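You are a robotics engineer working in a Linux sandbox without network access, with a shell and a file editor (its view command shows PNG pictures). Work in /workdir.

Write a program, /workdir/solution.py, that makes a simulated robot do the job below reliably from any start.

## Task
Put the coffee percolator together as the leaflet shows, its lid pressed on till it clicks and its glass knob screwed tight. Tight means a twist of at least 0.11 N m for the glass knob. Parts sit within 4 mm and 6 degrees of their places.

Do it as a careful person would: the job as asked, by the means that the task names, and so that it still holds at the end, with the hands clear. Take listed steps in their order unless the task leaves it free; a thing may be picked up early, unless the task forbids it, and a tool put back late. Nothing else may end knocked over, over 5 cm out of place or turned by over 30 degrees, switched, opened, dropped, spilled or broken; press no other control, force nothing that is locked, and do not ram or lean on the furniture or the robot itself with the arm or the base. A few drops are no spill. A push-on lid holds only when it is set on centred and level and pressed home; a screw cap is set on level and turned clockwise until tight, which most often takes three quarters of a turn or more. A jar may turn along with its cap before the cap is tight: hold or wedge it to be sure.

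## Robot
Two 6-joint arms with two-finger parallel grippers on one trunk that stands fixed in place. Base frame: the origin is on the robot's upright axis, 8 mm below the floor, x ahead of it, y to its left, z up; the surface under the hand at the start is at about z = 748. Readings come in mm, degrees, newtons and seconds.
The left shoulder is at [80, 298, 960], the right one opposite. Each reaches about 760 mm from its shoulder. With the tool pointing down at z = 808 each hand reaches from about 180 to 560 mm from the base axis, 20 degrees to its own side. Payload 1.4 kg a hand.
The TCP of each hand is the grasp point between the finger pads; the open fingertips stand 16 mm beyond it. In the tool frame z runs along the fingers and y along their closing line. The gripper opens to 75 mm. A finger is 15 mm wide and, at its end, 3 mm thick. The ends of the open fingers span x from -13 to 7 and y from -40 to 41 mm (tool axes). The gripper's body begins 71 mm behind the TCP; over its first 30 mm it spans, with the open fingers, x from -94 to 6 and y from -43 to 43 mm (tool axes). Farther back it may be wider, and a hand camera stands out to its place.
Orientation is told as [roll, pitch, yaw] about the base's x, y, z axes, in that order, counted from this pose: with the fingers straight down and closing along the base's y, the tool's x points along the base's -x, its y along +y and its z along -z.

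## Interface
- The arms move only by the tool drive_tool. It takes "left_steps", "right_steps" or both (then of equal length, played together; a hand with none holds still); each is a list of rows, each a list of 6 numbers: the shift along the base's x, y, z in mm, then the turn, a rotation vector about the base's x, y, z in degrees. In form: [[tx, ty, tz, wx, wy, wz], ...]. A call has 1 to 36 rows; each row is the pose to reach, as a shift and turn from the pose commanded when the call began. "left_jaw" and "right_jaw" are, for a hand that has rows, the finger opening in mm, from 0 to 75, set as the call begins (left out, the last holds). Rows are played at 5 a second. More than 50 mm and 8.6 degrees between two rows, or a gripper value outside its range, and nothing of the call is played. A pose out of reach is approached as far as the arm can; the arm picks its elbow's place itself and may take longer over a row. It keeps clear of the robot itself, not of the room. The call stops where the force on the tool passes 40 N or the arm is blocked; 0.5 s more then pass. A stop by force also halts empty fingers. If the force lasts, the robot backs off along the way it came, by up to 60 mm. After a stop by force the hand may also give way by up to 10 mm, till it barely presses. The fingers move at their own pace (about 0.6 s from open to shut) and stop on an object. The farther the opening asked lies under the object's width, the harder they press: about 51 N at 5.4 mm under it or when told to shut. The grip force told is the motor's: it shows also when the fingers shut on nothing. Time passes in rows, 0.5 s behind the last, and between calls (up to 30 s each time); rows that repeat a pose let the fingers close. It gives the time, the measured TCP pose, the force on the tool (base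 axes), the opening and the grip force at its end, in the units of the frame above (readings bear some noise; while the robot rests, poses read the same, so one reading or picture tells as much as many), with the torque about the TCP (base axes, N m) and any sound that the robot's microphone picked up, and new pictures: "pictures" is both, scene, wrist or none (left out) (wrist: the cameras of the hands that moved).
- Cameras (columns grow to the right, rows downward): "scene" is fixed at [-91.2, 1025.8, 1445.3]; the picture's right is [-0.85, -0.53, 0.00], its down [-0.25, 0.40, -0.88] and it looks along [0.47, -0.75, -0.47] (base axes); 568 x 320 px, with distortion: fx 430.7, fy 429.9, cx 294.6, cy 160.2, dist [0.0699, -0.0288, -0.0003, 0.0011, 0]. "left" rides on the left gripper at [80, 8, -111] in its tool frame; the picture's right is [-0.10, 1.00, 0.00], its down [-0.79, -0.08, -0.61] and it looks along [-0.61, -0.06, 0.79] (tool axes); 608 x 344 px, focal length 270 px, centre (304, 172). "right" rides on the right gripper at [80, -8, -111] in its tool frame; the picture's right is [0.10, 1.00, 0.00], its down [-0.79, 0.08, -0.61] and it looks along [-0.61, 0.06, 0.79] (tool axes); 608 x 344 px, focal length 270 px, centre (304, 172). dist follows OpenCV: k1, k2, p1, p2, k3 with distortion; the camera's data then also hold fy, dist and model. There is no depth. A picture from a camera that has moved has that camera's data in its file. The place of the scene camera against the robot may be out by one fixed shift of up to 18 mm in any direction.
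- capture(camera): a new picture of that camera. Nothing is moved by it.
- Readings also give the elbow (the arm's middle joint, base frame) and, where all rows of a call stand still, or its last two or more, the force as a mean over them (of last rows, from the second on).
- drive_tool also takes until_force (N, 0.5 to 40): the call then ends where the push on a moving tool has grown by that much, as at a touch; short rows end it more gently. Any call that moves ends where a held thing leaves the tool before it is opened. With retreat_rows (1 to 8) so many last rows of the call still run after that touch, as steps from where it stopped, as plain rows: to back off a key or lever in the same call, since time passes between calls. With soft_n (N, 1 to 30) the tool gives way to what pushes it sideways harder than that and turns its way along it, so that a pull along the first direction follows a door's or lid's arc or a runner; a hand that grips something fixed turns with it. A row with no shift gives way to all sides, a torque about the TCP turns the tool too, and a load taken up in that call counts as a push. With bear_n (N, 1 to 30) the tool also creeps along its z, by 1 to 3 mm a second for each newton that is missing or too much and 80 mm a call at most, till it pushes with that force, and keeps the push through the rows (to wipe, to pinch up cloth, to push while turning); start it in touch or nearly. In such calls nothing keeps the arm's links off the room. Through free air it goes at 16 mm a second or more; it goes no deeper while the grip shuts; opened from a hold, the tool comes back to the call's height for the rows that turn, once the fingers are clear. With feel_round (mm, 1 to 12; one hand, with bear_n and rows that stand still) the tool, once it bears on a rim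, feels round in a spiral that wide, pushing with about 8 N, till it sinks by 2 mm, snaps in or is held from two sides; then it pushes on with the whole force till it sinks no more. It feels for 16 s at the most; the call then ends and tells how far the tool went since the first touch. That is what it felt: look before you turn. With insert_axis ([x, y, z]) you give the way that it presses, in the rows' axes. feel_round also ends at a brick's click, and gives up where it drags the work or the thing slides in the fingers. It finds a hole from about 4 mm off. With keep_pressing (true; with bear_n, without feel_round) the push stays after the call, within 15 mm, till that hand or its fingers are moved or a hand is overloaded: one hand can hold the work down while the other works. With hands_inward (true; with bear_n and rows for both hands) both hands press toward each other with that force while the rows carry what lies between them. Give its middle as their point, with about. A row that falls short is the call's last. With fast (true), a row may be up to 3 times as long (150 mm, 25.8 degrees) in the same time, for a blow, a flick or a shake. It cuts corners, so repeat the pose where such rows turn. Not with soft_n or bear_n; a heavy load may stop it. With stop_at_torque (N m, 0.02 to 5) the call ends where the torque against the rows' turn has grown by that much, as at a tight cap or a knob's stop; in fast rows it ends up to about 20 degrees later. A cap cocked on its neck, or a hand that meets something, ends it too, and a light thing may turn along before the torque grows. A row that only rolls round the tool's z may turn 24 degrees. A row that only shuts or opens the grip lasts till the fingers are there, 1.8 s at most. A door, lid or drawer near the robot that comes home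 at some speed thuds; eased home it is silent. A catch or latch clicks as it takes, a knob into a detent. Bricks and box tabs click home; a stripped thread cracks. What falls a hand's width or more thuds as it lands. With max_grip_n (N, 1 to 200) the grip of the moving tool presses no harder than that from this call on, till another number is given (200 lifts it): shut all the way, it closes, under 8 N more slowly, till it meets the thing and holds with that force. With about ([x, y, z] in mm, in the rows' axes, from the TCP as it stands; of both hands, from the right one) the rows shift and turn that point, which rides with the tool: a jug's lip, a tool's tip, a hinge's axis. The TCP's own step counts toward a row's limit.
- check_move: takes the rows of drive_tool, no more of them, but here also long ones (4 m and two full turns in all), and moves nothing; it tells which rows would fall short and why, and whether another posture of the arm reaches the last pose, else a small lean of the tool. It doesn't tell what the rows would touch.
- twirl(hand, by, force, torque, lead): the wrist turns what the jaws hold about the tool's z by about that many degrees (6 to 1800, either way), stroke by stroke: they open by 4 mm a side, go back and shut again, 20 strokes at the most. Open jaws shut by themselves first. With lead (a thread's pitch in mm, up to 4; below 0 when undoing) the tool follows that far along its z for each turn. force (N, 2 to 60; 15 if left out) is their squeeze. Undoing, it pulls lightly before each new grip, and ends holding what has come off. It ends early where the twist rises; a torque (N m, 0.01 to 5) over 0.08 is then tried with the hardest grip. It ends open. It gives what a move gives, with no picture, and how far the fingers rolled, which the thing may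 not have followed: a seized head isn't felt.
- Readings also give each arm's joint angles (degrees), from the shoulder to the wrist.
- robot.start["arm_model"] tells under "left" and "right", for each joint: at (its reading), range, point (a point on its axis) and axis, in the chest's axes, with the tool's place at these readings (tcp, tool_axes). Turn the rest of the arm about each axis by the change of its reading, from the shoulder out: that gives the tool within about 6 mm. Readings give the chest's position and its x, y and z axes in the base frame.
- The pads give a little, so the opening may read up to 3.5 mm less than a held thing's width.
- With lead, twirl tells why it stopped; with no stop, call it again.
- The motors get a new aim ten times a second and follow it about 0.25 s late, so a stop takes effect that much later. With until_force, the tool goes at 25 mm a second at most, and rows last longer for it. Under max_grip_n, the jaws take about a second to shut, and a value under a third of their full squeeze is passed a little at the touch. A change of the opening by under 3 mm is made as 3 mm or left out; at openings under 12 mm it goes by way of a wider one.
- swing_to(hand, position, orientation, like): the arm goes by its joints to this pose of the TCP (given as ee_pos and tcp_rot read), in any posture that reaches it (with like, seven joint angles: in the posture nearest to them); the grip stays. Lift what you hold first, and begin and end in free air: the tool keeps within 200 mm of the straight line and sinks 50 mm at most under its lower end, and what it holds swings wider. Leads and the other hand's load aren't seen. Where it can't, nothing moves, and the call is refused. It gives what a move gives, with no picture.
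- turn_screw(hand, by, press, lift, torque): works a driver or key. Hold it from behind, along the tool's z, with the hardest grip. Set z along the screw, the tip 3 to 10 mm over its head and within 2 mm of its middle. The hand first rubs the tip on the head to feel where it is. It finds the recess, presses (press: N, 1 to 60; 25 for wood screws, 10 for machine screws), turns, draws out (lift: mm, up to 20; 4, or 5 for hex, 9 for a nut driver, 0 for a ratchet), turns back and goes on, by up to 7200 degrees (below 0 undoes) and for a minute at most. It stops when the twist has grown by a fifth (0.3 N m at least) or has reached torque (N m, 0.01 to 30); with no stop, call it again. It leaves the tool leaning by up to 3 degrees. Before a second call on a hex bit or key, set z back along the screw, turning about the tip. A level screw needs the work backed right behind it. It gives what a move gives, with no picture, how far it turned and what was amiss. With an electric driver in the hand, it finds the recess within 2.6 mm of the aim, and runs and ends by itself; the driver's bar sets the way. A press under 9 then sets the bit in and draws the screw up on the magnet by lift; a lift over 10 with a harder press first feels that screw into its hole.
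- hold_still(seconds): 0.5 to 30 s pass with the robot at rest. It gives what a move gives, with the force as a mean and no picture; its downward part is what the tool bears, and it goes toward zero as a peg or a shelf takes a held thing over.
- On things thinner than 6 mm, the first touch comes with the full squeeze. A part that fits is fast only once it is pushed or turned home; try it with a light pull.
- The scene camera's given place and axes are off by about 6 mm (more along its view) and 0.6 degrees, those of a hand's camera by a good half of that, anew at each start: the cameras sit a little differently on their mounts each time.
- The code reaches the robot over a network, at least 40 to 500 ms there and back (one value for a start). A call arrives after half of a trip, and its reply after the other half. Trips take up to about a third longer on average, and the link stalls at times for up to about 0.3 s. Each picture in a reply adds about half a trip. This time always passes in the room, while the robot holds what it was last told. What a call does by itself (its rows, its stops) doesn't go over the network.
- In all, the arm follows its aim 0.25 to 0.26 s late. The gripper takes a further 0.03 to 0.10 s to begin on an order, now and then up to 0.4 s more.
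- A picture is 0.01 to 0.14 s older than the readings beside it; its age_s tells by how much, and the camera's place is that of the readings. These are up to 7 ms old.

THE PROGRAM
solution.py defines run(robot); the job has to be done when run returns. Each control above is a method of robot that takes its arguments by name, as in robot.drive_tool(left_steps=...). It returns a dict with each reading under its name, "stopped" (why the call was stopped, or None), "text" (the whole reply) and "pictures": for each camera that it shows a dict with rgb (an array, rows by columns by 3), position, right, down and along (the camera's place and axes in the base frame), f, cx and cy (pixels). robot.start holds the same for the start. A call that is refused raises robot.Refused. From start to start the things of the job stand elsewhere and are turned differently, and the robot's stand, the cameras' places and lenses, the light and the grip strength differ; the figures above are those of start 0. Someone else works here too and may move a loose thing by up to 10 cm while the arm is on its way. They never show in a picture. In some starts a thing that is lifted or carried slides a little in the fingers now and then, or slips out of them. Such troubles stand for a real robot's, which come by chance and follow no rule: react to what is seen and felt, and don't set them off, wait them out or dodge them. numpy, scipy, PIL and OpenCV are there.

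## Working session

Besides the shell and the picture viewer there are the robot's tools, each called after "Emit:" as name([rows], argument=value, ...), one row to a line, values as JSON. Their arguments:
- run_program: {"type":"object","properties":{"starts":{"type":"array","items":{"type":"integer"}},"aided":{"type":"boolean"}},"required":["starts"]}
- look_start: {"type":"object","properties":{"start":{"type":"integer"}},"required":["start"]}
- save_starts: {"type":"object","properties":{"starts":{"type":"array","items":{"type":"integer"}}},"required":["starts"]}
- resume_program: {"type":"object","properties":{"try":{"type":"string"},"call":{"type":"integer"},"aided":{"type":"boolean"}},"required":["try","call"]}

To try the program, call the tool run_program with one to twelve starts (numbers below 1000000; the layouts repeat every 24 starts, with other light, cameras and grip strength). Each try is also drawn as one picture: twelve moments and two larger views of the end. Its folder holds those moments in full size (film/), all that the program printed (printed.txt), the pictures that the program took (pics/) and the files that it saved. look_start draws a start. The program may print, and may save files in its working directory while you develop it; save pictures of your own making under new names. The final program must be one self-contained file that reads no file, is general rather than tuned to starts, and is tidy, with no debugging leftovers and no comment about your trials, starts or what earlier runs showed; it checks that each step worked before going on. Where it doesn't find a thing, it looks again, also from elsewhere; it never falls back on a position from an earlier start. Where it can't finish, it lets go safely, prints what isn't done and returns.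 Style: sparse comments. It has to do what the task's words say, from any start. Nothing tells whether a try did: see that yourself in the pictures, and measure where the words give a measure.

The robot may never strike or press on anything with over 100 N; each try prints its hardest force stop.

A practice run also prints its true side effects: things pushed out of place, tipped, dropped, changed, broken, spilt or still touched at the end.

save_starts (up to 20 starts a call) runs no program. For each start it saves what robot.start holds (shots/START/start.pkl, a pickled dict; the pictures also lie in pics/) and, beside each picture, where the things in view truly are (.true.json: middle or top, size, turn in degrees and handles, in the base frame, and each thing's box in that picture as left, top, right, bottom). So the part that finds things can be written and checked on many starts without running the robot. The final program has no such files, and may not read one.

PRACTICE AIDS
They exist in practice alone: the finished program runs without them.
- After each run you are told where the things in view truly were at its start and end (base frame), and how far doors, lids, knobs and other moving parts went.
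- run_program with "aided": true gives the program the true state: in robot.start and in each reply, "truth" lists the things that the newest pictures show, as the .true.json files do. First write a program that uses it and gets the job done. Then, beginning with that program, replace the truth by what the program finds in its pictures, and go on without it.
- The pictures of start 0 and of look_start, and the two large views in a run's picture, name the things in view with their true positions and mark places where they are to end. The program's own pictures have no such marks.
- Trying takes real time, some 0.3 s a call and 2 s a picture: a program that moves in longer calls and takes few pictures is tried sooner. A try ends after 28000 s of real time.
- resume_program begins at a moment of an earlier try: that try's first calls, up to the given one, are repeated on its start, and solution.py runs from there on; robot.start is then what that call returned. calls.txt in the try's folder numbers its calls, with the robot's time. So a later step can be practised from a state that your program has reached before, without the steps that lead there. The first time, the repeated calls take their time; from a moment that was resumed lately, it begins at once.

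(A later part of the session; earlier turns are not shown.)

```bash
cd /workdir && cat dev/lay.py && wc -l mod/* && cat build.sh final.sh
```

```text
_ST=Hold.stances
def _asm(self):
    self.survey(SEARCH_ORDER)
    sc=self.scene
    rng=np.random.default_rng(int(abs(self.body.robot.start['left_ee_pos'][0])*10))
    for shape,lean in ((KNOB,72),(STEM,60),(SPRING,65),(RING,84)):
        try:
            if shape not in sc.things: continue
            t=sc.things[shape]
            G=[g for g in grasps(sc,shape,t.foot) if PITCHES[g.pitch]>lean-30]
            g=best_grasp(G,shape,sc.posts([shape]))[1]
            if g is None: say('NOGRASP',shape.name);continue
            h=self.take(shape,g)
            turns=rng.uniform(-105,105,12)
            h.stances=lambda:[(8*k,a,lean) for k,a in enumerate(turns)]
            ol=Outlook(sc,shape);ol.cost=lambda f,t:rng.uniform(0,40)
            _,poses,_t=stand_for(ol,h.arm.tool,h)
            del h.stances
            if poses is None: raise Setback('no lay')
            self.make_room(h.arm,poses);h.arm.move(*poses,step=25);self.set_down(shifted(poses[-1],-12*UP))
            checkpoint(self,'dropped')
            self.survey(SEARCH_ORDER)
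            checkpoint(self,'surveyed')
            say('LAID',shape.name,tilt(sc.things[shape].X),sc.things[shape].middle,truth(self,shape))
        except Setback as e:
            say('SETBACK lay',e);self.free_hands();continue
        for k in range(4):
            try:
                if shape not in sc.things or not sc.things[shape].fallen: break
                self.stand_up(sc.things[shape])
            except Setback as e:
                say('SETBACK',e);self.free_hands();self.survey(SEARCH_ORDER)
            self.body.call('capture',camera='scene')
            say('AFTER',shape.name,shape in sc.things and tilt(sc.things[shape].X),truth(self,shape))
_A.assemble=_asm
   111 mod/00_base.py
   147 mod/10_shapes.py
   132 mod/20_kin.py
   156 mod/25_arm.py
   393 mod/30_see.py
   169 mod/40_scene.py
   332 mod/50_plan.py
   335 mod/60_job.py
   362 mod/70_assemble.py
  2137 total
cd /workdir; cat mod/*.py dev/head.py $1 > solution.py; python3 -m py_compile solution.py
cd /workdir; cat mod/*.py | grep -v '# DEV$' > solution.py; python3 -m py_compile solution.py
```

```bash
cd /workdir && cat mod/60_job.py
```

```text
# ---------------------------------------------------------------- handling things on the table

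SURVEY = ((-35, 250, 1005, 5, 0), (-38, 400, 1005, 15, 0), (-5, 400, 1005, 15, 0), (-20, 440, 990, 20, -20))
SEARCH_ORDER = (POT, LID, FILTER, RING, BASKET, PLATE, STEM, KNOB, SPRING)
POT_WEIGHT = 4.5
SAG = 2 * UP


def homes(arm):
    return [tool_pose(arm.root + 220 * direction(angle * arm.side) + 1000 * UP, angle * arm.side, 8) for angle in (12, 42, 72)]


def loosely(X, shape):
    """A part where the lowered hand expects to see it."""
    slack = (2.3, 3, 3, 10, 0.3, 1) if tilt(X) > 45 else (3, 3, 2.3, 0.3, 0.3, 1)
    return Thing(shape, shifted(X, SAG), slack, False, shape.height / 2)


class Hold:
    """A part between the shut fingers. Z is its pose in the tool frame."""

    def __init__(self, arm, thing, tool, height):
        self.arm, self.shape, self.height, self.taken_at = arm, thing.shape, height, arm.tool
        seen = inv(tool) @ thing.X
        x, y, z = apply(seen, height * UP)
        aside = np.sign(y) * HANDLING[self.shape].wall
        self.Z = pose((x, aside, z), (0, np.arctan2(seen[0, 2], seen[2, 2]) / RAD, 0)) @ pose(-height * UP)
        self.as_taken, self.fallen = self.Z, thing.fallen
        self.backdrop = None

    @property
    def foot(self):
        return self.Z[:3, 3]

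    @property
    def support(self):
        return (self.foot, POT_WEIGHT * UP) if self.shape is POT else None

    @property
    def firm(self):
        return 2 < self.arm.opening < HANDLING[self.shape].width + 3

    @property
    def rising(self):
        """How the shoulder alone moves the part, for each mm of height."""
        lever = self.arm.levers(self.arm.q, self.foot)[:3, 1]
        return lever / lever[2]

    def stances(self):
        """Costs, turns and leans to set the part down in. It rights itself from a small lean; laid down, it is only nearer."""
        if not self.fallen:
            return [(abs(turn) / 20, turn, 0) for turn in (0, -20, 20, -40, 40)]
        way, turns = -np.sign(self.Z[0, 2]), span(100, 25)
        standing = [(abs(turn) / 20 + lean ** 2 / 12, turn, way * lean) for turn in turns for lean in (0, 8, 16, 24)]
        return standing + [(5 * RELAY_COST - abs(turn) / 2, turn, way * self.shape.rests[0]) for turn in turns]

    def guess(self, Z, shift, slide, turn):
        return Thing(self.shape, self.arm.tool @ Z, (shift, 0.6, slide, 0.6, turn, 1), False, self.height + 4)

    def tool_for(self, foot, turn=0, lean=0):
        return pose(foot, (0, 0, bearing(foot - self.arm.root) + turn)) @ pose(turn=(0, -lean, 0)) @ inv(self.Z)


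class Worker:
    def __init__(self, robot):
        self.body = Body(robot)
        self.arms = [Arm(name, self.body) for name in ("left", "right")]
        self.scene = Scene(self.arms)
        self.hold = None

    def other(self, arm):
        return self.arms[arm is self.arms[0]]

    def look(self, arm):
        return View(self.body.call("capture", camera=arm.name), arm, self.other(arm))

    def bulk(self, arm, jaw=None):
        points = hand_points(round(max(arm.opening, jaw or 0)))
        if self.hold and self.hold.arm is arm:
            points = np.vstack([points, apply(self.hold.Z, self.hold.shape.hull)])
        return points

    def make_room(self, arm, poses, jaw=None):
        other, needed = self.other(arm), space_taken(arm, self.bulk(arm, jaw), arm.tool, *poses)
        gaps = [hands_gap(space_taken(other, self.bulk(other), X), needed) for X in (other.tool, *homes(other))]
        if gaps[0] < ARMS_APART:
            self.park(other, np.minimum(gaps[1:], ARMS_APART + 10).argmax())

    def at_pot(self, X):
        return POT in self.scene.things and norm((X[:3, 3] - self.scene.things[POT].foot)[:2]) < 40

    def leave_pot(self, arm):
        if self.at_pot(arm.tool):
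            rise = self.scene.table + self.scene.crown_top + 16 - apply(arm.tool, self.bulk(arm))[:, 2].min()
            goals = [shifted(arm.tool, by * UP) for by in np.arange(rise, 0, -8)]
            if goals := [goal for goal in goals if arm.joints_for(goal) is not None]:
                arm.move(goals[0], step=12, free=False)

    def travel(self, arm, goal, jaw=None, then=(), right_of_way=True):
        if distance(arm.tool, goal) > 12:
            self.leave_pot(arm)
            poses = route(self.scene, arm, arm.tool, goal, self.bulk(arm, jaw))[1]
            if right_of_way:
                self.make_room(arm, [*poses, *then], jaw)
            arm.move(*poses, jaw=jaw)

    def park(self, arm, aside=0):
        self.travel(arm, homes(arm)[aside], right_of_way=False)

    def far_hand_last(self):
        return sorted(self.arms, key=lambda arm: -arm.side * arm.tool[1, 3])

    def survey(self, wanted, swing=0):
        """Looks over the table with both hands, finds the wanted things and, from them, the arms' errors."""
        scene, views = self.scene, []
        for arm in self.far_hand_last():
            self.park(arm)
        for arm in self.arms:
            arm.move(tool_pose((290, 300 * arm.side, 1000), 0, 4), jaw=75)
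            own = [self.look(arm)]
            for angle, away, height, pitch, aside in SURVEY:
                place = arm.root + away * direction((angle + swing) * arm.side) + height * UP
                arm.move(tool_pose(place, (angle + swing + aside) * arm.side, pitch), jaw=0)
                own.append(self.look(arm))
            arm.move(homes(arm)[0], jaw=40)
            own.append(self.look(arm))
            if not scene.sightings:
                fit_mount(own)
                for view in own:
                    view.update()
                fit_table_tint(own, scene.table)
            views += own
        fresh = not scene.sightings
        for _ in range(2 * fresh):
            scene.calibrate(views)
        known, scene.things = scene.things, {shape: thing for shape, thing in scene.things.items() if shape not in wanted}
        matches = dict.fromkeys(wanted, 0)
        for shape in SEARCH_ORDER:
            if shape in wanted and (found := scene.find(views, shape)):
                matches[shape] = quality(found, scene.things[shape])
                scene.sightings = [s for s in scene.sightings if not (fresh and s.thing.shape is shape)]
                scene.learn(found, views)
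        for shape in (STEM, KNOB, RING):
            if not fresh and matches.get(shape, 1) < 0.68:
                scene.find_fallen(views, shape, max(matches[shape], 0.5))
        scene.things = {**known, **scene.things}
        if POT not in scene.things:
            raise Setback("the pot was not found")
        scene.find_handle(views)
        scene.map_table(views)
        say('table', scene.table, 'handle', scene.handle, truth(self, POT))  # DEV
        if not fresh and scene.things.get(SPRING) is not known.get(SPRING):
            self.inspect_spring()

    def inspect_spring(self):
        """Looks at the spring closely from two sides, to tell whether it stands or lies."""
        scene, spring, views = self.scene, self.scene.things[SPRING], []
        options = grasps(scene, SPRING, spring.foot)
        while len(views) < 2 and (grasp := best_grasp(options, SPRING, scene.posts([SPRING]))[1]):
            self.travel(grasp.arm, grasp.X @ BACK, 50)
            views.append(self.look(grasp.arm))
            options = [other for other in options if abs(other.X[:3, 1] @ grasp.X[:3, 1]) < 0.8]
        guesses = []
        for X in (spring.X, *(pose(spring.foot, angle * UP) @ SPRING.leaning(90) for angle in range(0, 180, 30))):
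            things = [loosely(X, SPRING) for _ in views]
            guesses.append((sum(seek([view], thing, scene.others(SPRING)) for view, thing in zip(views, things)), things))
        seen = max(guesses, key=first)[1]
        [show(v, [t], 'inspect') for v, t in zip(views, seen)]; say(' inspect', np.array([g[0] for g in guesses]), truth(self, SPRING))  # DEV
        if seen and seen[0].fallen:
            scene.things[SPRING] = Thing(SPRING, shifted(seen[0].X, (scene.table + SPRING.radius - seen[0].middle[2]) * UP))

    def close_in(self, shape, grasp, jaw):
        """Brings the fingers to a part on the table by sight. Returns the part and the tool's pose as seen."""
        scene, arm, noted = self.scene, grasp.arm, self.scene.things[shape]
        say(shape.name, arm.name, 'cost', grasp.cost, 'pitch', PITCHES[grasp.pitch], 'h', grasp.height, 't', self.body.reply['clock'])  # DEV
        self.travel(arm, grasp.X @ BACK, jaw, then=[grasp.X])
        thing, earlier = loosely(noted.X, shape), []
        for step in range(5):
            views = [*earlier, self.look(arm)]
            found = fit(views, [thing], scene.table, scene.others(shape), slack=0.7) if earlier else []
            if quality(found[-1:], thing) < 0.45:
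                views = views[-1:]
                thing, earlier = (loosely(noted.X, shape), []) if shape is SPRING else (replace(thing), views)
                seek(views, thing, scene.others(shape))
                found = fit(views, [thing], scene.table, scene.others(shape), slack=0.7)
            moved = deviation(thing.X, noted.X, grasp.height * UP)[:3]
            goal = within_reach(arm, shifted(grasp.X, moved) @ inv(motion(views[-1].station.fix)))
            error = apply(goal, FINGERTIP) - apply(arm.tool, FINGERTIP)
            show(views[-1], [thing], 'pick')  # DEV
            say(' pick', qs(found), thing.foot - noted.foot, error)  # DEV
            if quality(found[-1:], thing) < 0.45:
                scene.things.pop(shape)
                raise Setback(f"the {shape.name} is not where it was")
            if abs(error).max() < 1.5 or step == 4:
                return thing, views[-1].tool
            if step == 0:
                arm.move(shifted(goal @ pose((0, 0, -30)), 4 * UP), within_reach(arm, shifted(goal, 4 * UP)), step=15)
            arm.nudge(goal, FINGERTIP, (1.2, 1.2, 1, 1.5, 1.5, 5))

    def lift(self, arm, thing, tool, height, by):
        arm.grip(0, HANDLING[thing.shape].force)
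        self.hold = Hold(arm, thing, tool, height)
        say(' grip', arm.opening, self.body.reply[arm.name + '_grasp_force'])  # DEV
        if self.hold.firm:
            arm.move(shifted(arm.tool, by), step=8, push=self.hold.support, free=False)
        if not self.hold.firm:
            raise Setback(f"the fingers missed the {thing.shape.name}")
        return self.hold

    def take(self, shape, grasp):
        thing, tool = self.close_in(shape, grasp, HANDLING[shape].width + 22)
        self.scene.things.pop(shape)
        return self.lift(grasp.arm, thing, tool, grasp.height, 14 * UP + 3 * direction(bearing(grasp.arm.root - thing.foot)))

    def let_go(self, gap=12):
        arm, shape = self.hold.arm, self.hold.shape
        self.hold = None
        arm.play([arm.q])
        arm.grip(HANDLING[shape].width + gap)

    def set_down(self, tool):
        hold = self.hold
        hold.arm.move(shifted(tool, 3 * UP), step=6, push=hold.support, free=False)
        hold.arm.move(shifted(tool, -1.5 * UP), step=3, free=False)
        foot = apply(hold.arm.tool, hold.foot)
        self.let_go(22)
        self.scene.things[hold.shape] = Thing(hold.shape, pose((*foot[:2], self.scene.table)))
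        hold.arm.move(hold.arm.tool @ BACK, step=15)

    def confirm(self, arm, shape):
        scene, views = self.scene, [self.look(arm)]
        thing = Thing(shape, scene.things[shape].X, (7, 7, 2, 0.3, 0.3, 1), False)
        seek(views, thing, scene.others(shape))
        found = fit(views, [thing], scene.table, scene.others(shape), slack=0.3)
        show(views[-1], [thing], 'confirm')  # DEV
        say(' confirm', qs(found), thing.foot - scene.things[shape].foot, truth(self, shape))  # DEV
        if quality(found, thing) < 0.5:
            raise Setback(f"the {shape.name} did not end up where it was put")
        scene.things[shape] = Thing(shape, pose((*thing.foot[:2], scene.table)))

    def pull_in(self, shape, grasp):
        arm = grasp.arm
        self.close_in(shape, grasp, 0)
        arm.play([arm.q + arm.lead_for(arm.q, FINGERTIP, -force * UP) for force in (2, 4, 6, 6)])
        show(self.look(arm), [], 'touch'); say(self.body.reply[arm.name + '_ft_force'], apply(arm.tool, FINGERTIP), truth(self, shape))  # DEV
        arm.move(shifted(arm.tool, grasp.pull), step=6, push=(FINGERTIP, 2 * unit(grasp.pull) - 5 * UP))
        show(self.look(arm), [], 'pulled'); say(self.body.reply[arm.name + '_ft_force'], apply(arm.tool, FINGERTIP), truth(self, shape))  # DEV
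        arm.move(arm.tool @ BACK, step=15)
        self.scene.things[shape].X = shifted(self.scene.things[shape].X, grasp.pull)
        self.confirm(arm, shape)

    def carry(self, outlook, hold):
        arm, shape = hold.arm, hold.shape
        _, poses, turn = stand_for(outlook, arm.tool, hold)
        if poses is None:
            raise Setback(f"there is no room for the {shape.name}")
        say(' stand', _, (poses[-1] @ hold.Z)[:3, 3], turn, len(poses))  # DEV
        self.make_room(arm, poses)
        arm.move(*poses, step=25, push=hold.support)
        self.scene.handle += turn * (shape is POT)
        self.set_down(shifted(poses[-1], -14 * UP))
        if shape is SPRING or hold.fallen:  # One picture can't tell where these are.
            self.survey([shape])
        else:
            self.confirm(arm, shape)

    def rearrange(self, shape, gain):
        """Stands a thing elsewhere if that makes the rest of the job easier by at least this much."""
        scene, thing = self.scene, self.scene.things[shape]
        effort, grasp = best_grasp(grasps(scene, shape, thing.foot), shape, scene.posts([shape]))
        if grasp is None:
            return False
        if grasp.pull is not None:
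            self.pull_in(shape, grasp)
            return True
        outlook, hold = Outlook(scene, shape), Hold(grasp.arm, thing, grasp.X, grasp.height)
        now = outlook.cost(thing.foot)
        say('rearrange?', shape.name, now, effort)  # DEV
        if now < gain or now < gain + effort / 2 + stand_for(outlook, shifted(grasp.X, 14 * UP), hold)[0]:
            return False
        self.carry(outlook, self.take(shape, grasp))
        return True

    def stand_up(self, thing):
        scene, shape, outlook = self.scene, thing.shape, Outlook(self.scene, thing.shape)
        kinds = [fallen_grasps(scene, thing, *kind) for kind in product(self.arms, HANDLING[shape].fallen_grips, (0, 180))]
        plans = [(IMPOSSIBLE, None)]
        for options in kinds:
            effort, grasp = best_grasp(options, shape, scene.posts([shape]))
            if grasp is not None:
                hold = Hold(grasp.arm, thing, grasp.X, grasp.height)
                plans.append((effort + stand_for(outlook, shifted(grasp.X, 14 * UP), hold)[0], grasp))
        say('stand up', shape.name, [round(p[0]) for p in plans], truth(self, shape))  # DEV
        if grasp := min(plans, key=first)[1]:
            self.carry(outlook, self.take(shape, grasp))
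        elif not any(self.clear_way(shape, options) for options in kinds):
            raise Setback(f"the fallen {shape.name} is out of reach")

    def clear_way(self, shape, options):
        """Moves aside one part that is in the way of the best grasp."""
        scene = self.scene
        grasp = best_grasp(options, shape, scene.posts([shape, *PARTS]))[1]
        return grasp is not None and any(
            gap_to(grasp.points, scene.posts_of(other.shape, other.foot)) < 10 and self.rearrange(other.shape, 20)
            for other in scene.others(shape) if other.shape is not POT)

    def fetch(self, shape):
        scene = self.scene
        for _ in range(9):
            if scene.things[shape].fallen:
                self.stand_up(scene.things[shape])
                continue
            options = grasps(scene, shape, scene.things[shape].foot)
            cost, grasp = best_grasp(options, shape, scene.posts([shape]), scene.things[POT].foot)
            if cost < RELAY_COST + 15 or not (self.clear_way(shape, options) or self.rearrange(shape, 20)):
                if grasp is None:
                    break
                return self.take(shape, grasp)
        raise Setback(f"the {shape.name} is out of reach")

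    def free_hands(self):
        """Sets down what is held, and leaves the hand open."""
        hold = self.hold
        if hold is None:
            return
        if hold.firm and not self.at_pot(hold.taken_at):
            self.travel(hold.arm, shifted(hold.taken_at, 14 * UP))
            self.set_down(hold.taken_at)
        elif hold.firm and hold.arm.tool[2, 3] > hold.taken_at[2, 3] + 12:
            self.leave_pot(hold.arm)
            self.carry(Outlook(self.scene, hold.shape), hold)
        else:
            self.let_go()
```

```bash
cd /workdir && cat mod/70_assemble.py
```

```text
# ---------------------------------------------------------------- putting it together

LID_LEAN = 5.0
TIGHT = 0.18
TRIAL_SHIFTS = np.array([(0, 0), (0, 0), (1, 0), (-1, 0), (0, 1), (0, -1), (2, 0), (-2, 0), (0, 2), (0, -2)])


class Assembler(Worker):
    def __init__(self, robot):
        super().__init__(robot)
        self.done, self.fetched = [], set()
        self.axis = np.zeros(3)
        self.clicked = False

    @property
    def pot_foot(self):
        return self.scene.things[POT].foot

    def watch(self, arm, *poses):
        """Posts the other hand where it sees the pot from the side while this one works through the poses."""
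        helper, busy = self.other(arm), space_taken(arm, self.bulk(arm, 60), *poses)
        pitch = 40 if self.hold and self.hold.shape is SPRING else 27
        post = lookout(self.scene, helper, self.pot_foot + POT_HEIGHT * UP, busy, bearing(self.pot_foot - arm.root), pitch)
        self.travel(helper, post, 75, right_of_way=False)

    def see_pot(self, arm, cover=()):
        """Pictures from both hands, brought into line by the pot, and the pot where this arm's readings put it."""
        views, pots = [self.look(arm), self.look(self.other(arm))], []
        for view in views:
            pot = Thing(CLOSED_POT if LID in self.done else POT, pose(self.pot_foot), (3, 3, 2, 0.4, 0.4, 1), False, POT_HEIGHT)
            if view.arm is not arm or len(view.outline(pot, cover)[0]) > 90:
                seek([view], pot, cover)
                if quality(fit([view], [pot], 0, cover, slack=0.01), pot) < 0.4:
                    show(view, [pot], 'nopot')  # DEV
                    raise Setback("the pot is not where it was")
                pots.append(pot)
        views[0].station.slack = (0.01,) * 6
        views[1].shift(pots[0].top - pots[-1].top)
        self.scene.things[POT] = Thing(POT, pose((*(pots[0].top + pots[-1].top)[:2] / 2, self.scene.table)))
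        return views, pots[0]

    def trace_spring(self, views, pot):
        hold = self.hold
        views[1].backdrop, hold.backdrop = hold.backdrop, hold.backdrop or views[1]
        held = hold.guess(hold.as_taken, 3, 3, 2)
        seek(views, held, [pot])
        report(self, 'held', views, pot, held, [])  # DEV
        return held

    def trace_edges(self, views, pot):
        hold = self.hold
        held, slid = hold.guess(hold.Z, 3, 3, 4), hold.guess(hold.Z, 6, 12, 12)
        held.expected = hold.arm.tool @ hold.as_taken
        seek(views, held, [pot])
        found = fit(views, [pot, held], 0)
        if quality(found, held) < 0.5:
            seek(views, slid, [pot])
            if quality(fit(views, [pot, slid], 0), slid) > quality(found, held) + 0.12:
                held, hold.as_taken = slid, inv(views[0].tool) @ slid.X
            found = fit(views, [pot, held], 0)
        report(self, 'held', views, pot, held, found)  # DEV
        return held if quality(found, held) > 0.35 else None

    def see_held(self):
        """The pot and the held part, which may have slid in the fingers."""
        hold = self.hold
        views, pot = self.see_pot(hold.arm, [Thing(hold.shape, hold.arm.tool @ hold.Z)])
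        held = (self.trace_spring if hold.shape is SPRING else self.trace_edges)(views, pot)
        if not hold.firm or held is None:
            raise Setback(f"the {hold.shape.name} has slipped")
        hold.Z = inv(views[0].tool) @ held.X
        return pot, held

    def see_seated(self, arm, shape, height=0):
        """The pot, the part in or on it, and the stem."""
        axis = self.axis * (HANDLING[shape].meets == STEM_TIP or shape is STEM)
        seat = pose(axis + max(height, HANDLING[shape].sits) * UP)
        views, pot = self.see_pot(arm, [Thing(shape, shifted(seat, self.pot_foot))])
        stem = Thing(STEM, pot.X @ pose(self.axis + HANDLING[STEM].sits * UP), (3, 3, 0.7, 0.2, 0.2, 1), False, STEM.height)
        below = [Thing(other, pot.X @ pose(self.axis + HANDLING[other].sits * UP)) for other in self.done[1:]]
        results, lean = [], 250 / shape.radius
        for rise, slack in ((0, (2, 2, 2, 1, 1, 1)), *((rise, (4, 4, 5, lean, lean, 1)) for rise in range(5, 45, 12))):
            part = stem if shape is STEM else Thing(shape, shifted(pot.X @ seat, rise * UP), slack, False, shape.height / 2)
            others = [pot] if shape is STEM else [pot, stem, *below]
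            seek(views, part, others)
            found = fit(views, [part], 0, others, slack=0.01)
            results.append((quality(found, part) * (apply(inv(pot.X), part.foot)[2] > HANDLING[shape].sits - 4.5), part))
            report(self, 'seat', views, pot, part, found)  # DEV
            if results[-1][0] > 0.6:
                break
        match, part = max(results, key=first)
        if match < 0.45:
            raise Setback(f"the {shape.name} is not to be seen in its place")
        if shape is FILTER:
            seek(views, stem, [pot, part, *below])
            found = fit(views, [stem], 0, [pot, part, *below], slack=0.01)
            report(self, 'stem', views, pot, stem, found)  # DEV
        elif shape in (BASKET, PLATE) and part.top[2] < stem.top[2]:
            stem.X = shifted(stem.X, (part.top - stem.top) * (1, 1, 0))
        self.axis = apply(inv(pot.X), stem.top) * (1, 1, 0)
        return pot, part, stem

    def look_in(self):
        """Brings the better placed hand over the pot, as upright as it can be, and returns its arm."""
        foot = self.pot_foot
        arm = min(self.arms, key=lambda arm: max(norm((foot - arm.root)[:2]), 500) + norm(foot - arm.tool[:3, 3]) / 100)
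        poses = pose(foot + (self.scene.crown_top + 35) * UP, (0, 0, bearing(foot - arm.root))) @ UPRIGHT_GRASPS
        X = poses[np.argmin(strain(arm, poses) + PITCHES / 2)]
        self.travel(arm, X)
        self.watch(arm, X, shifted(X, -70 * UP))
        arm.grip(60)
        return arm

    def straddle(self, arm, place, opening):
        X = grasp_pose(place, bearing(place - arm.root), tilt(arm.tool @ DOWNWARD))
        arm.grip(opening)
        arm.move(X, step=12)
        arm.nudge(X, FINGERTIP, (0.8, 0.8, 1.2, 1, 1, 6))

    def retake(self, arm, thing, height, lift):
        """Grips a part again that is in or on the pot."""
        handling, aside = HANDLING[thing.shape], direction(bearing(thing.foot - arm.root) + 90)
        self.straddle(arm, apply(thing.X, height * UP) + handling.wall * aside, handling.width + 16)
        return self.lift(arm, thing, arm.tool, height, lift * UP)

    def tamp_ring(self, arm, pot, ring):
        """Pushes a wedged ring down with the fingertips, as near to its high side as the neck allows."""
        out = direction(bearing(pot.foot - arm.root))
        ahead = max(-out @ unit(ring.X[:3, 2] * (1, 1, 0)), -0.5)
        place = apply(pot.X, (HANDLING[RING].sits + RING.height + 24) * UP) + 18.5 * ahead * out
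        self.straddle(arm, place, 34 * np.sqrt(1 - ahead ** 2))
        arm.move(shifted(arm.tool, -25 * UP), step=5, free=False)
        say(' tamp', ahead); [show(self.look(a), [], 'tamp') for a in self.arms]  # DEV

    def align(self, aim, gap=6.0, lean=0.0):
        """Holds the part's foot that far over a point of the pot, on the line along which the shoulder lowers it."""
        hold, arm = self.hold, self.hold.arm
        for _ in range(6):
            pot, held = self.see_held()
            rising = hold.rising
            goal = within_reach(arm, hold.tool_for(apply(pot.X, aim) + gap * rising, lean=lean), hold.foot, 8, 4)
            error, askew = apply(goal, hold.foot) - held.foot, twist(goal @ inv(arm.tool))[3:5]
            if norm(error - error[2] * rising) < 0.75 and abs(error[2]) < 2.5 and norm(askew) < 2:
                break
            if norm(error) > 12:
                arm.move(goal, step=10)
            arm.nudge(goal, hold.foot, (0.45, 0.45, 2, 1.2, 1.2, 8))
        return pot, gap - error[2]

    def dip(self, depth):
        """Lowers the part by the shoulder alone, so that no other joint slips."""
        arm = self.hold.arm
        turn = -depth / arm.levers(arm.q, self.hold.foot)[2, 1]
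        arm.follow(arm.q + np.outer((1 / 3, 2 / 3, 1), turn * (JOINTS == 1)), free=False)

    def engage(self, aim, depth):
        """Slips the held part over a tip in the pot, and makes sure that it went on by this depth."""
        hold = self.hold
        axes = direction(bearing(self.pot_foot - hold.arm.root) + np.array([0, 90]))
        for trial in aim + 1.3 * TRIAL_SHIFTS @ axes:
            gap = self.align(trial, 4 + depth / 2)[1]
            self.dip(gap + depth + 5)
            pot, held = self.see_held()
            offset = apply(inv(pot.X), held.foot) - trial
            if offset[2] < -depth and norm(offset[:2]) < 6:
                return pot
            self.dip(min(offset[2], 0) - 8)
        raise Setback(f"the {hold.shape.name} does not go on")

    def put_stem(self, hold):
        pot = self.see_held()[0]
        above, inside = (hold.tool_for(apply(pot.X, height * UP)) for height in (160, 9))
        hold.arm.move(above, inside, step=15)
        self.stand_stem(self.see_pot(hold.arm)[1], np.zeros(3))

    def stand_stem(self, pot, aim):
        hold = self.hold
        hold.arm.nudge(hold.tool_for(pot.top + aim + (4 - POT_HEIGHT) * UP + 4 * hold.rising), hold.foot, (0.5, 0.5, 2, 1, 1, 8))
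        self.dip(6)
        self.axis = np.zeros(3)

    def thread(self, hold):
        if hold.shape is FILTER:
            self.align(self.axis + STEM_TIP * UP)
            self.dip(12)
            pot = self.engage(self.axis + TUBE_TOP * UP, 3)
        else:
            pot = self.engage(self.axis + STEM_TIP * UP, 8 if hold.shape is SPRING else 3.5)
        self.fetched.add(hold.shape)
        hold.arm.move(hold.tool_for(apply(pot.X, self.axis + HANDLING[hold.shape].let_go * UP)), step=6, free=False)

    def ease_off(self, force):
        arm = self.hold.arm
        arm.play([arm.q + arm.lead_for(arm.q, FINGERTIP, -force * share * UP) for share in (0.6, 0.3, 0)])

    def put_lid(self, hold):
        """Dips the near side of the skirt in first, draws it against the wall, levels the lid and presses."""
        arm, out = hold.arm, direction(bearing(self.pot_foot - hold.arm.root))
        pot, gap = self.align(2.5 * out + POT_HEIGHT * UP, 10, LID_LEAN)
        self.body.heard = ""
        self.dip(gap + 3)
        steps = [hold.tool_for(apply(pot.X, height * UP), lean=lean) for height, lean in ((146, 4), (142, 0))]
        arm.move(*steps, step=4, push=(hold.foot, -1.2 * out - 3 * UP))
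        q, hold.taken_at = arm.q, arm.tool
        for force in (10, 16, 22, 28, 34):
            arm.play([q + arm.lead_for(q, FINGERTIP, -(force - less) * UP) for less in (4, 2, 0, 0)])
            say(' press', force, self.body.reply[arm.name + '_ft_force'], self.body.heard)  # DEV
            if "snap" in self.body.heard or "click" in self.body.heard:
                self.clicked = True
                break
        self.ease_off(force)

    def put_ring(self, hold):
        self.engage(HANDLING[hold.shape].meets * UP, 1.5)

    def put_knob(self, hold):
        self.dip(self.align(HANDLING[hold.shape].meets * UP, 5)[1] + 7)

    def put_in(self, hold):
        arm, handling = hold.arm, HANDLING[hold.shape]
        above, inside = (hold.tool_for(self.pot_foot + height * UP) for height in (self.scene.crown_top + 25, handling.let_go))
        self.travel(arm, above, then=[inside])
        self.watch(arm, above, inside)
        checkpoint(self, 'over pot')  # DEV
        {STEM: self.put_stem, LID: self.put_lid, RING: self.put_ring, KNOB: self.put_knob}.get(hold.shape, self.thread)(hold)
        self.scene.crown_top = max(self.scene.crown_top, handling.let_go + hold.shape.height + 2)
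        if hold.shape is not KNOB:
            self.let_go()

    def settle(self, shape):
        """Checks that the part sits in its place and the stem in the middle, and mends what doesn't."""
        if shape is SPRING:  # It lies too deep to be seen, but the basket's height tells that it is there.
            shape = STEM
        handling, aim = HANDLING[shape], np.zeros(3)
        for attempt in range(6):
            arm = self.look_in()
            pot, part, stem = self.see_seated(arm, shape)
            seat = inv(pot.X) @ part.X
            amiss = any(np.greater((seat[2, 3] - handling.sits, tilt(seat)), (3, 7) if shape is RING else (5.5, 4)))
            if amiss and shape is RING and norm(seat[:2, 3]) < 7:
                self.tamp_ring(arm, pot, part)
            elif amiss or (shape is LID and not self.clicked):
                self.put_in(self.retake(arm, part, handling.grips[0], 8))
            elif handling.sits < HANDLING[LID].sits and norm(self.axis) > (1.5 if shape is STEM else 2.3) + 0.15 * attempt:
                aim = (aim - 0.6 * self.axis) * (attempt > 0)
                self.retake(arm, stem, 144, 5)
                self.stand_stem(pot, aim)
                self.let_go()
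            else:
                return
        raise Setback(f"the {shape.name} does not sit right")

    def twist_knob(self, angle, force=6):
        """Turns the held knob clockwise about its own axis while pressing on it. Returns the torque that is read."""
        hold, arm = self.hold, self.hold.arm
        axis = pose(apply(arm.tool, hold.foot))
        poses = [axis @ pose(turn=-turn * UP) @ inv(axis) @ arm.tool for turn in np.linspace(0, angle, 3 + angle // 5)]
        aims = arm.led(np.array([arm.q, *(q for X in poses[1:] if (q := arm.joints_for(X)) is not None)]))[0]
        aims = [arm.q, *aims, aims[-1], aims[-1]]
        arm.play([q + arm.lead_for(q, hold.foot, -min(force, 14 + 14 * row) * UP) for row, q in enumerate(aims)])
        say(' twist', angle, force, self.body.reply[arm.name + '_wrist_torque'], self.body.reply[arm.name + '_ft_force'])  # DEV
        return arm.torque

    def tighten(self, enough):
        """Twists a little further, bearing down ever harder so that the pot doesn't turn along."""
        for force in (16, 22, 28):
            torque = self.twist_knob(6, force)
            self.ease_off(force)
            if torque > enough:
                return True
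        return False

    def screw_tight(self):
        hold, arm = self.hold, self.hold.arm
        hold.taken_at, foot = arm.tool, apply(arm.tool, hold.foot)
        turns = [turn for turn in range(45, -46, -15) if abs(turn) < 20 or strain(arm, hold.tool_for(foot, turn)) < 10]
        self.watch(arm, *(hold.tool_for(foot, turn) for turn in turns))
        pot, knob = self.see_held()
        now, torques, stiff = 0, [], False
        for _ in range(1100 // (turns[0] - turns[-1])):
            height = apply(inv(pot.X), knob.foot)[2]
            for turn in [turn for turn in turns if turn < now and (height < HANDLING[KNOB].sits + 2.5 or turn in (0, turns[-1]))]:
                if not stiff:
                    torques.append(self.twist_knob(now - turn))
                elif self.tighten(np.median(torques) + TIGHT):
                    self.let_go(17)
                    return
                now, stiff = turn, not stiff and torques[-1] > np.median(torques) + TIGHT / 2
            self.let_go(17)
            foot = apply(arm.tool, hold.foot)
            turns = [turn for turn in turns if turn < 20 or arm.joints_for(hold.tool_for(foot, turn)) is not None]
            now = turns[0]
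            arm.move(*(hold.tool_for(foot, turn) for turn in turns[-2::-1]), step=100)
            pot, knob, _ = self.see_seated(arm, KNOB, height)
            arm.nudge(hold.tool_for(knob.foot + 1.5 * UP, now), hold.foot, (1, 1, 1.5, 2, 2, 8))
            arm.grip(0, HANDLING[KNOB].force)
            self.hold = hold
        raise Setback("the knob does not get tight")

    def fit_part(self, shape, again):
        if shape in self.scene.things:
            if again and self.done:
                self.settle(self.done[-1])
            hold = self.fetch(shape)
            if shape is not SPRING:
                self.fetched.add(shape)
            self.put_in(hold)
        elif self.hold:  # DEV
            self.put_in(self.hold)  # DEV
        if shape not in self.fetched:
            raise Setback(f"the {shape.name} was not found")
        if shape is KNOB:
            if self.hold is None:
                arm = self.look_in()
                self.retake(arm, self.see_seated(arm, KNOB)[1], HANDLING[KNOB].grips[0], 0)
            self.screw_tight()
        checkpoint(self, 'settle')  # DEV
        self.settle(shape)

    def stand_pot(self):
        if not self.rearrange(POT, 12) and self.clear_way(POT, grasps(self.scene, POT, self.pot_foot)):
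            self.rearrange(POT, 12)

    def assemble(self):
        for shape in (POT, *PARTS):
            if shape in self.done or shape is POT and self.fetched: continue  # DEV
            for attempt, swing in enumerate((0, 0, -14, 12, -7)):
                try:
                    if attempt or not self.scene.things:
                        self.free_hands()
                        self.survey(set(SEARCH_ORDER) - set(self.done) - (self.fetched & {SPRING}), swing)
                    checkpoint(self, shape.name)  # DEV
                    if shape is POT:
                        self.stand_pot()
                    else:
                        self.fit_part(shape, attempt > 0)
                        self.done.append(shape)
                    break
                except (Setback, np.linalg.LinAlgError) as trouble:
                    print(f"Setback: {trouble}")
                    say('SETBACK', trouble)  # DEV
            else:
                return

    def withdraw(self):
        for _ in range(2):
            with suppress(Setback):
                self.free_hands()
        for arm in self.far_hand_last():
            with suppress(Setback):
                if self.hold:
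                    self.let_go()
                self.park(arm)


def run(robot):
    assembler = Assembler(robot)
    assembler.assemble()
    assembler.withdraw()
    missing = [shape.name for shape in PARTS if shape not in assembler.done]
    print("Not fitted: " + ", ".join(missing) if missing else "The percolator is assembled.")
    finish(assembler)  # DEV
```

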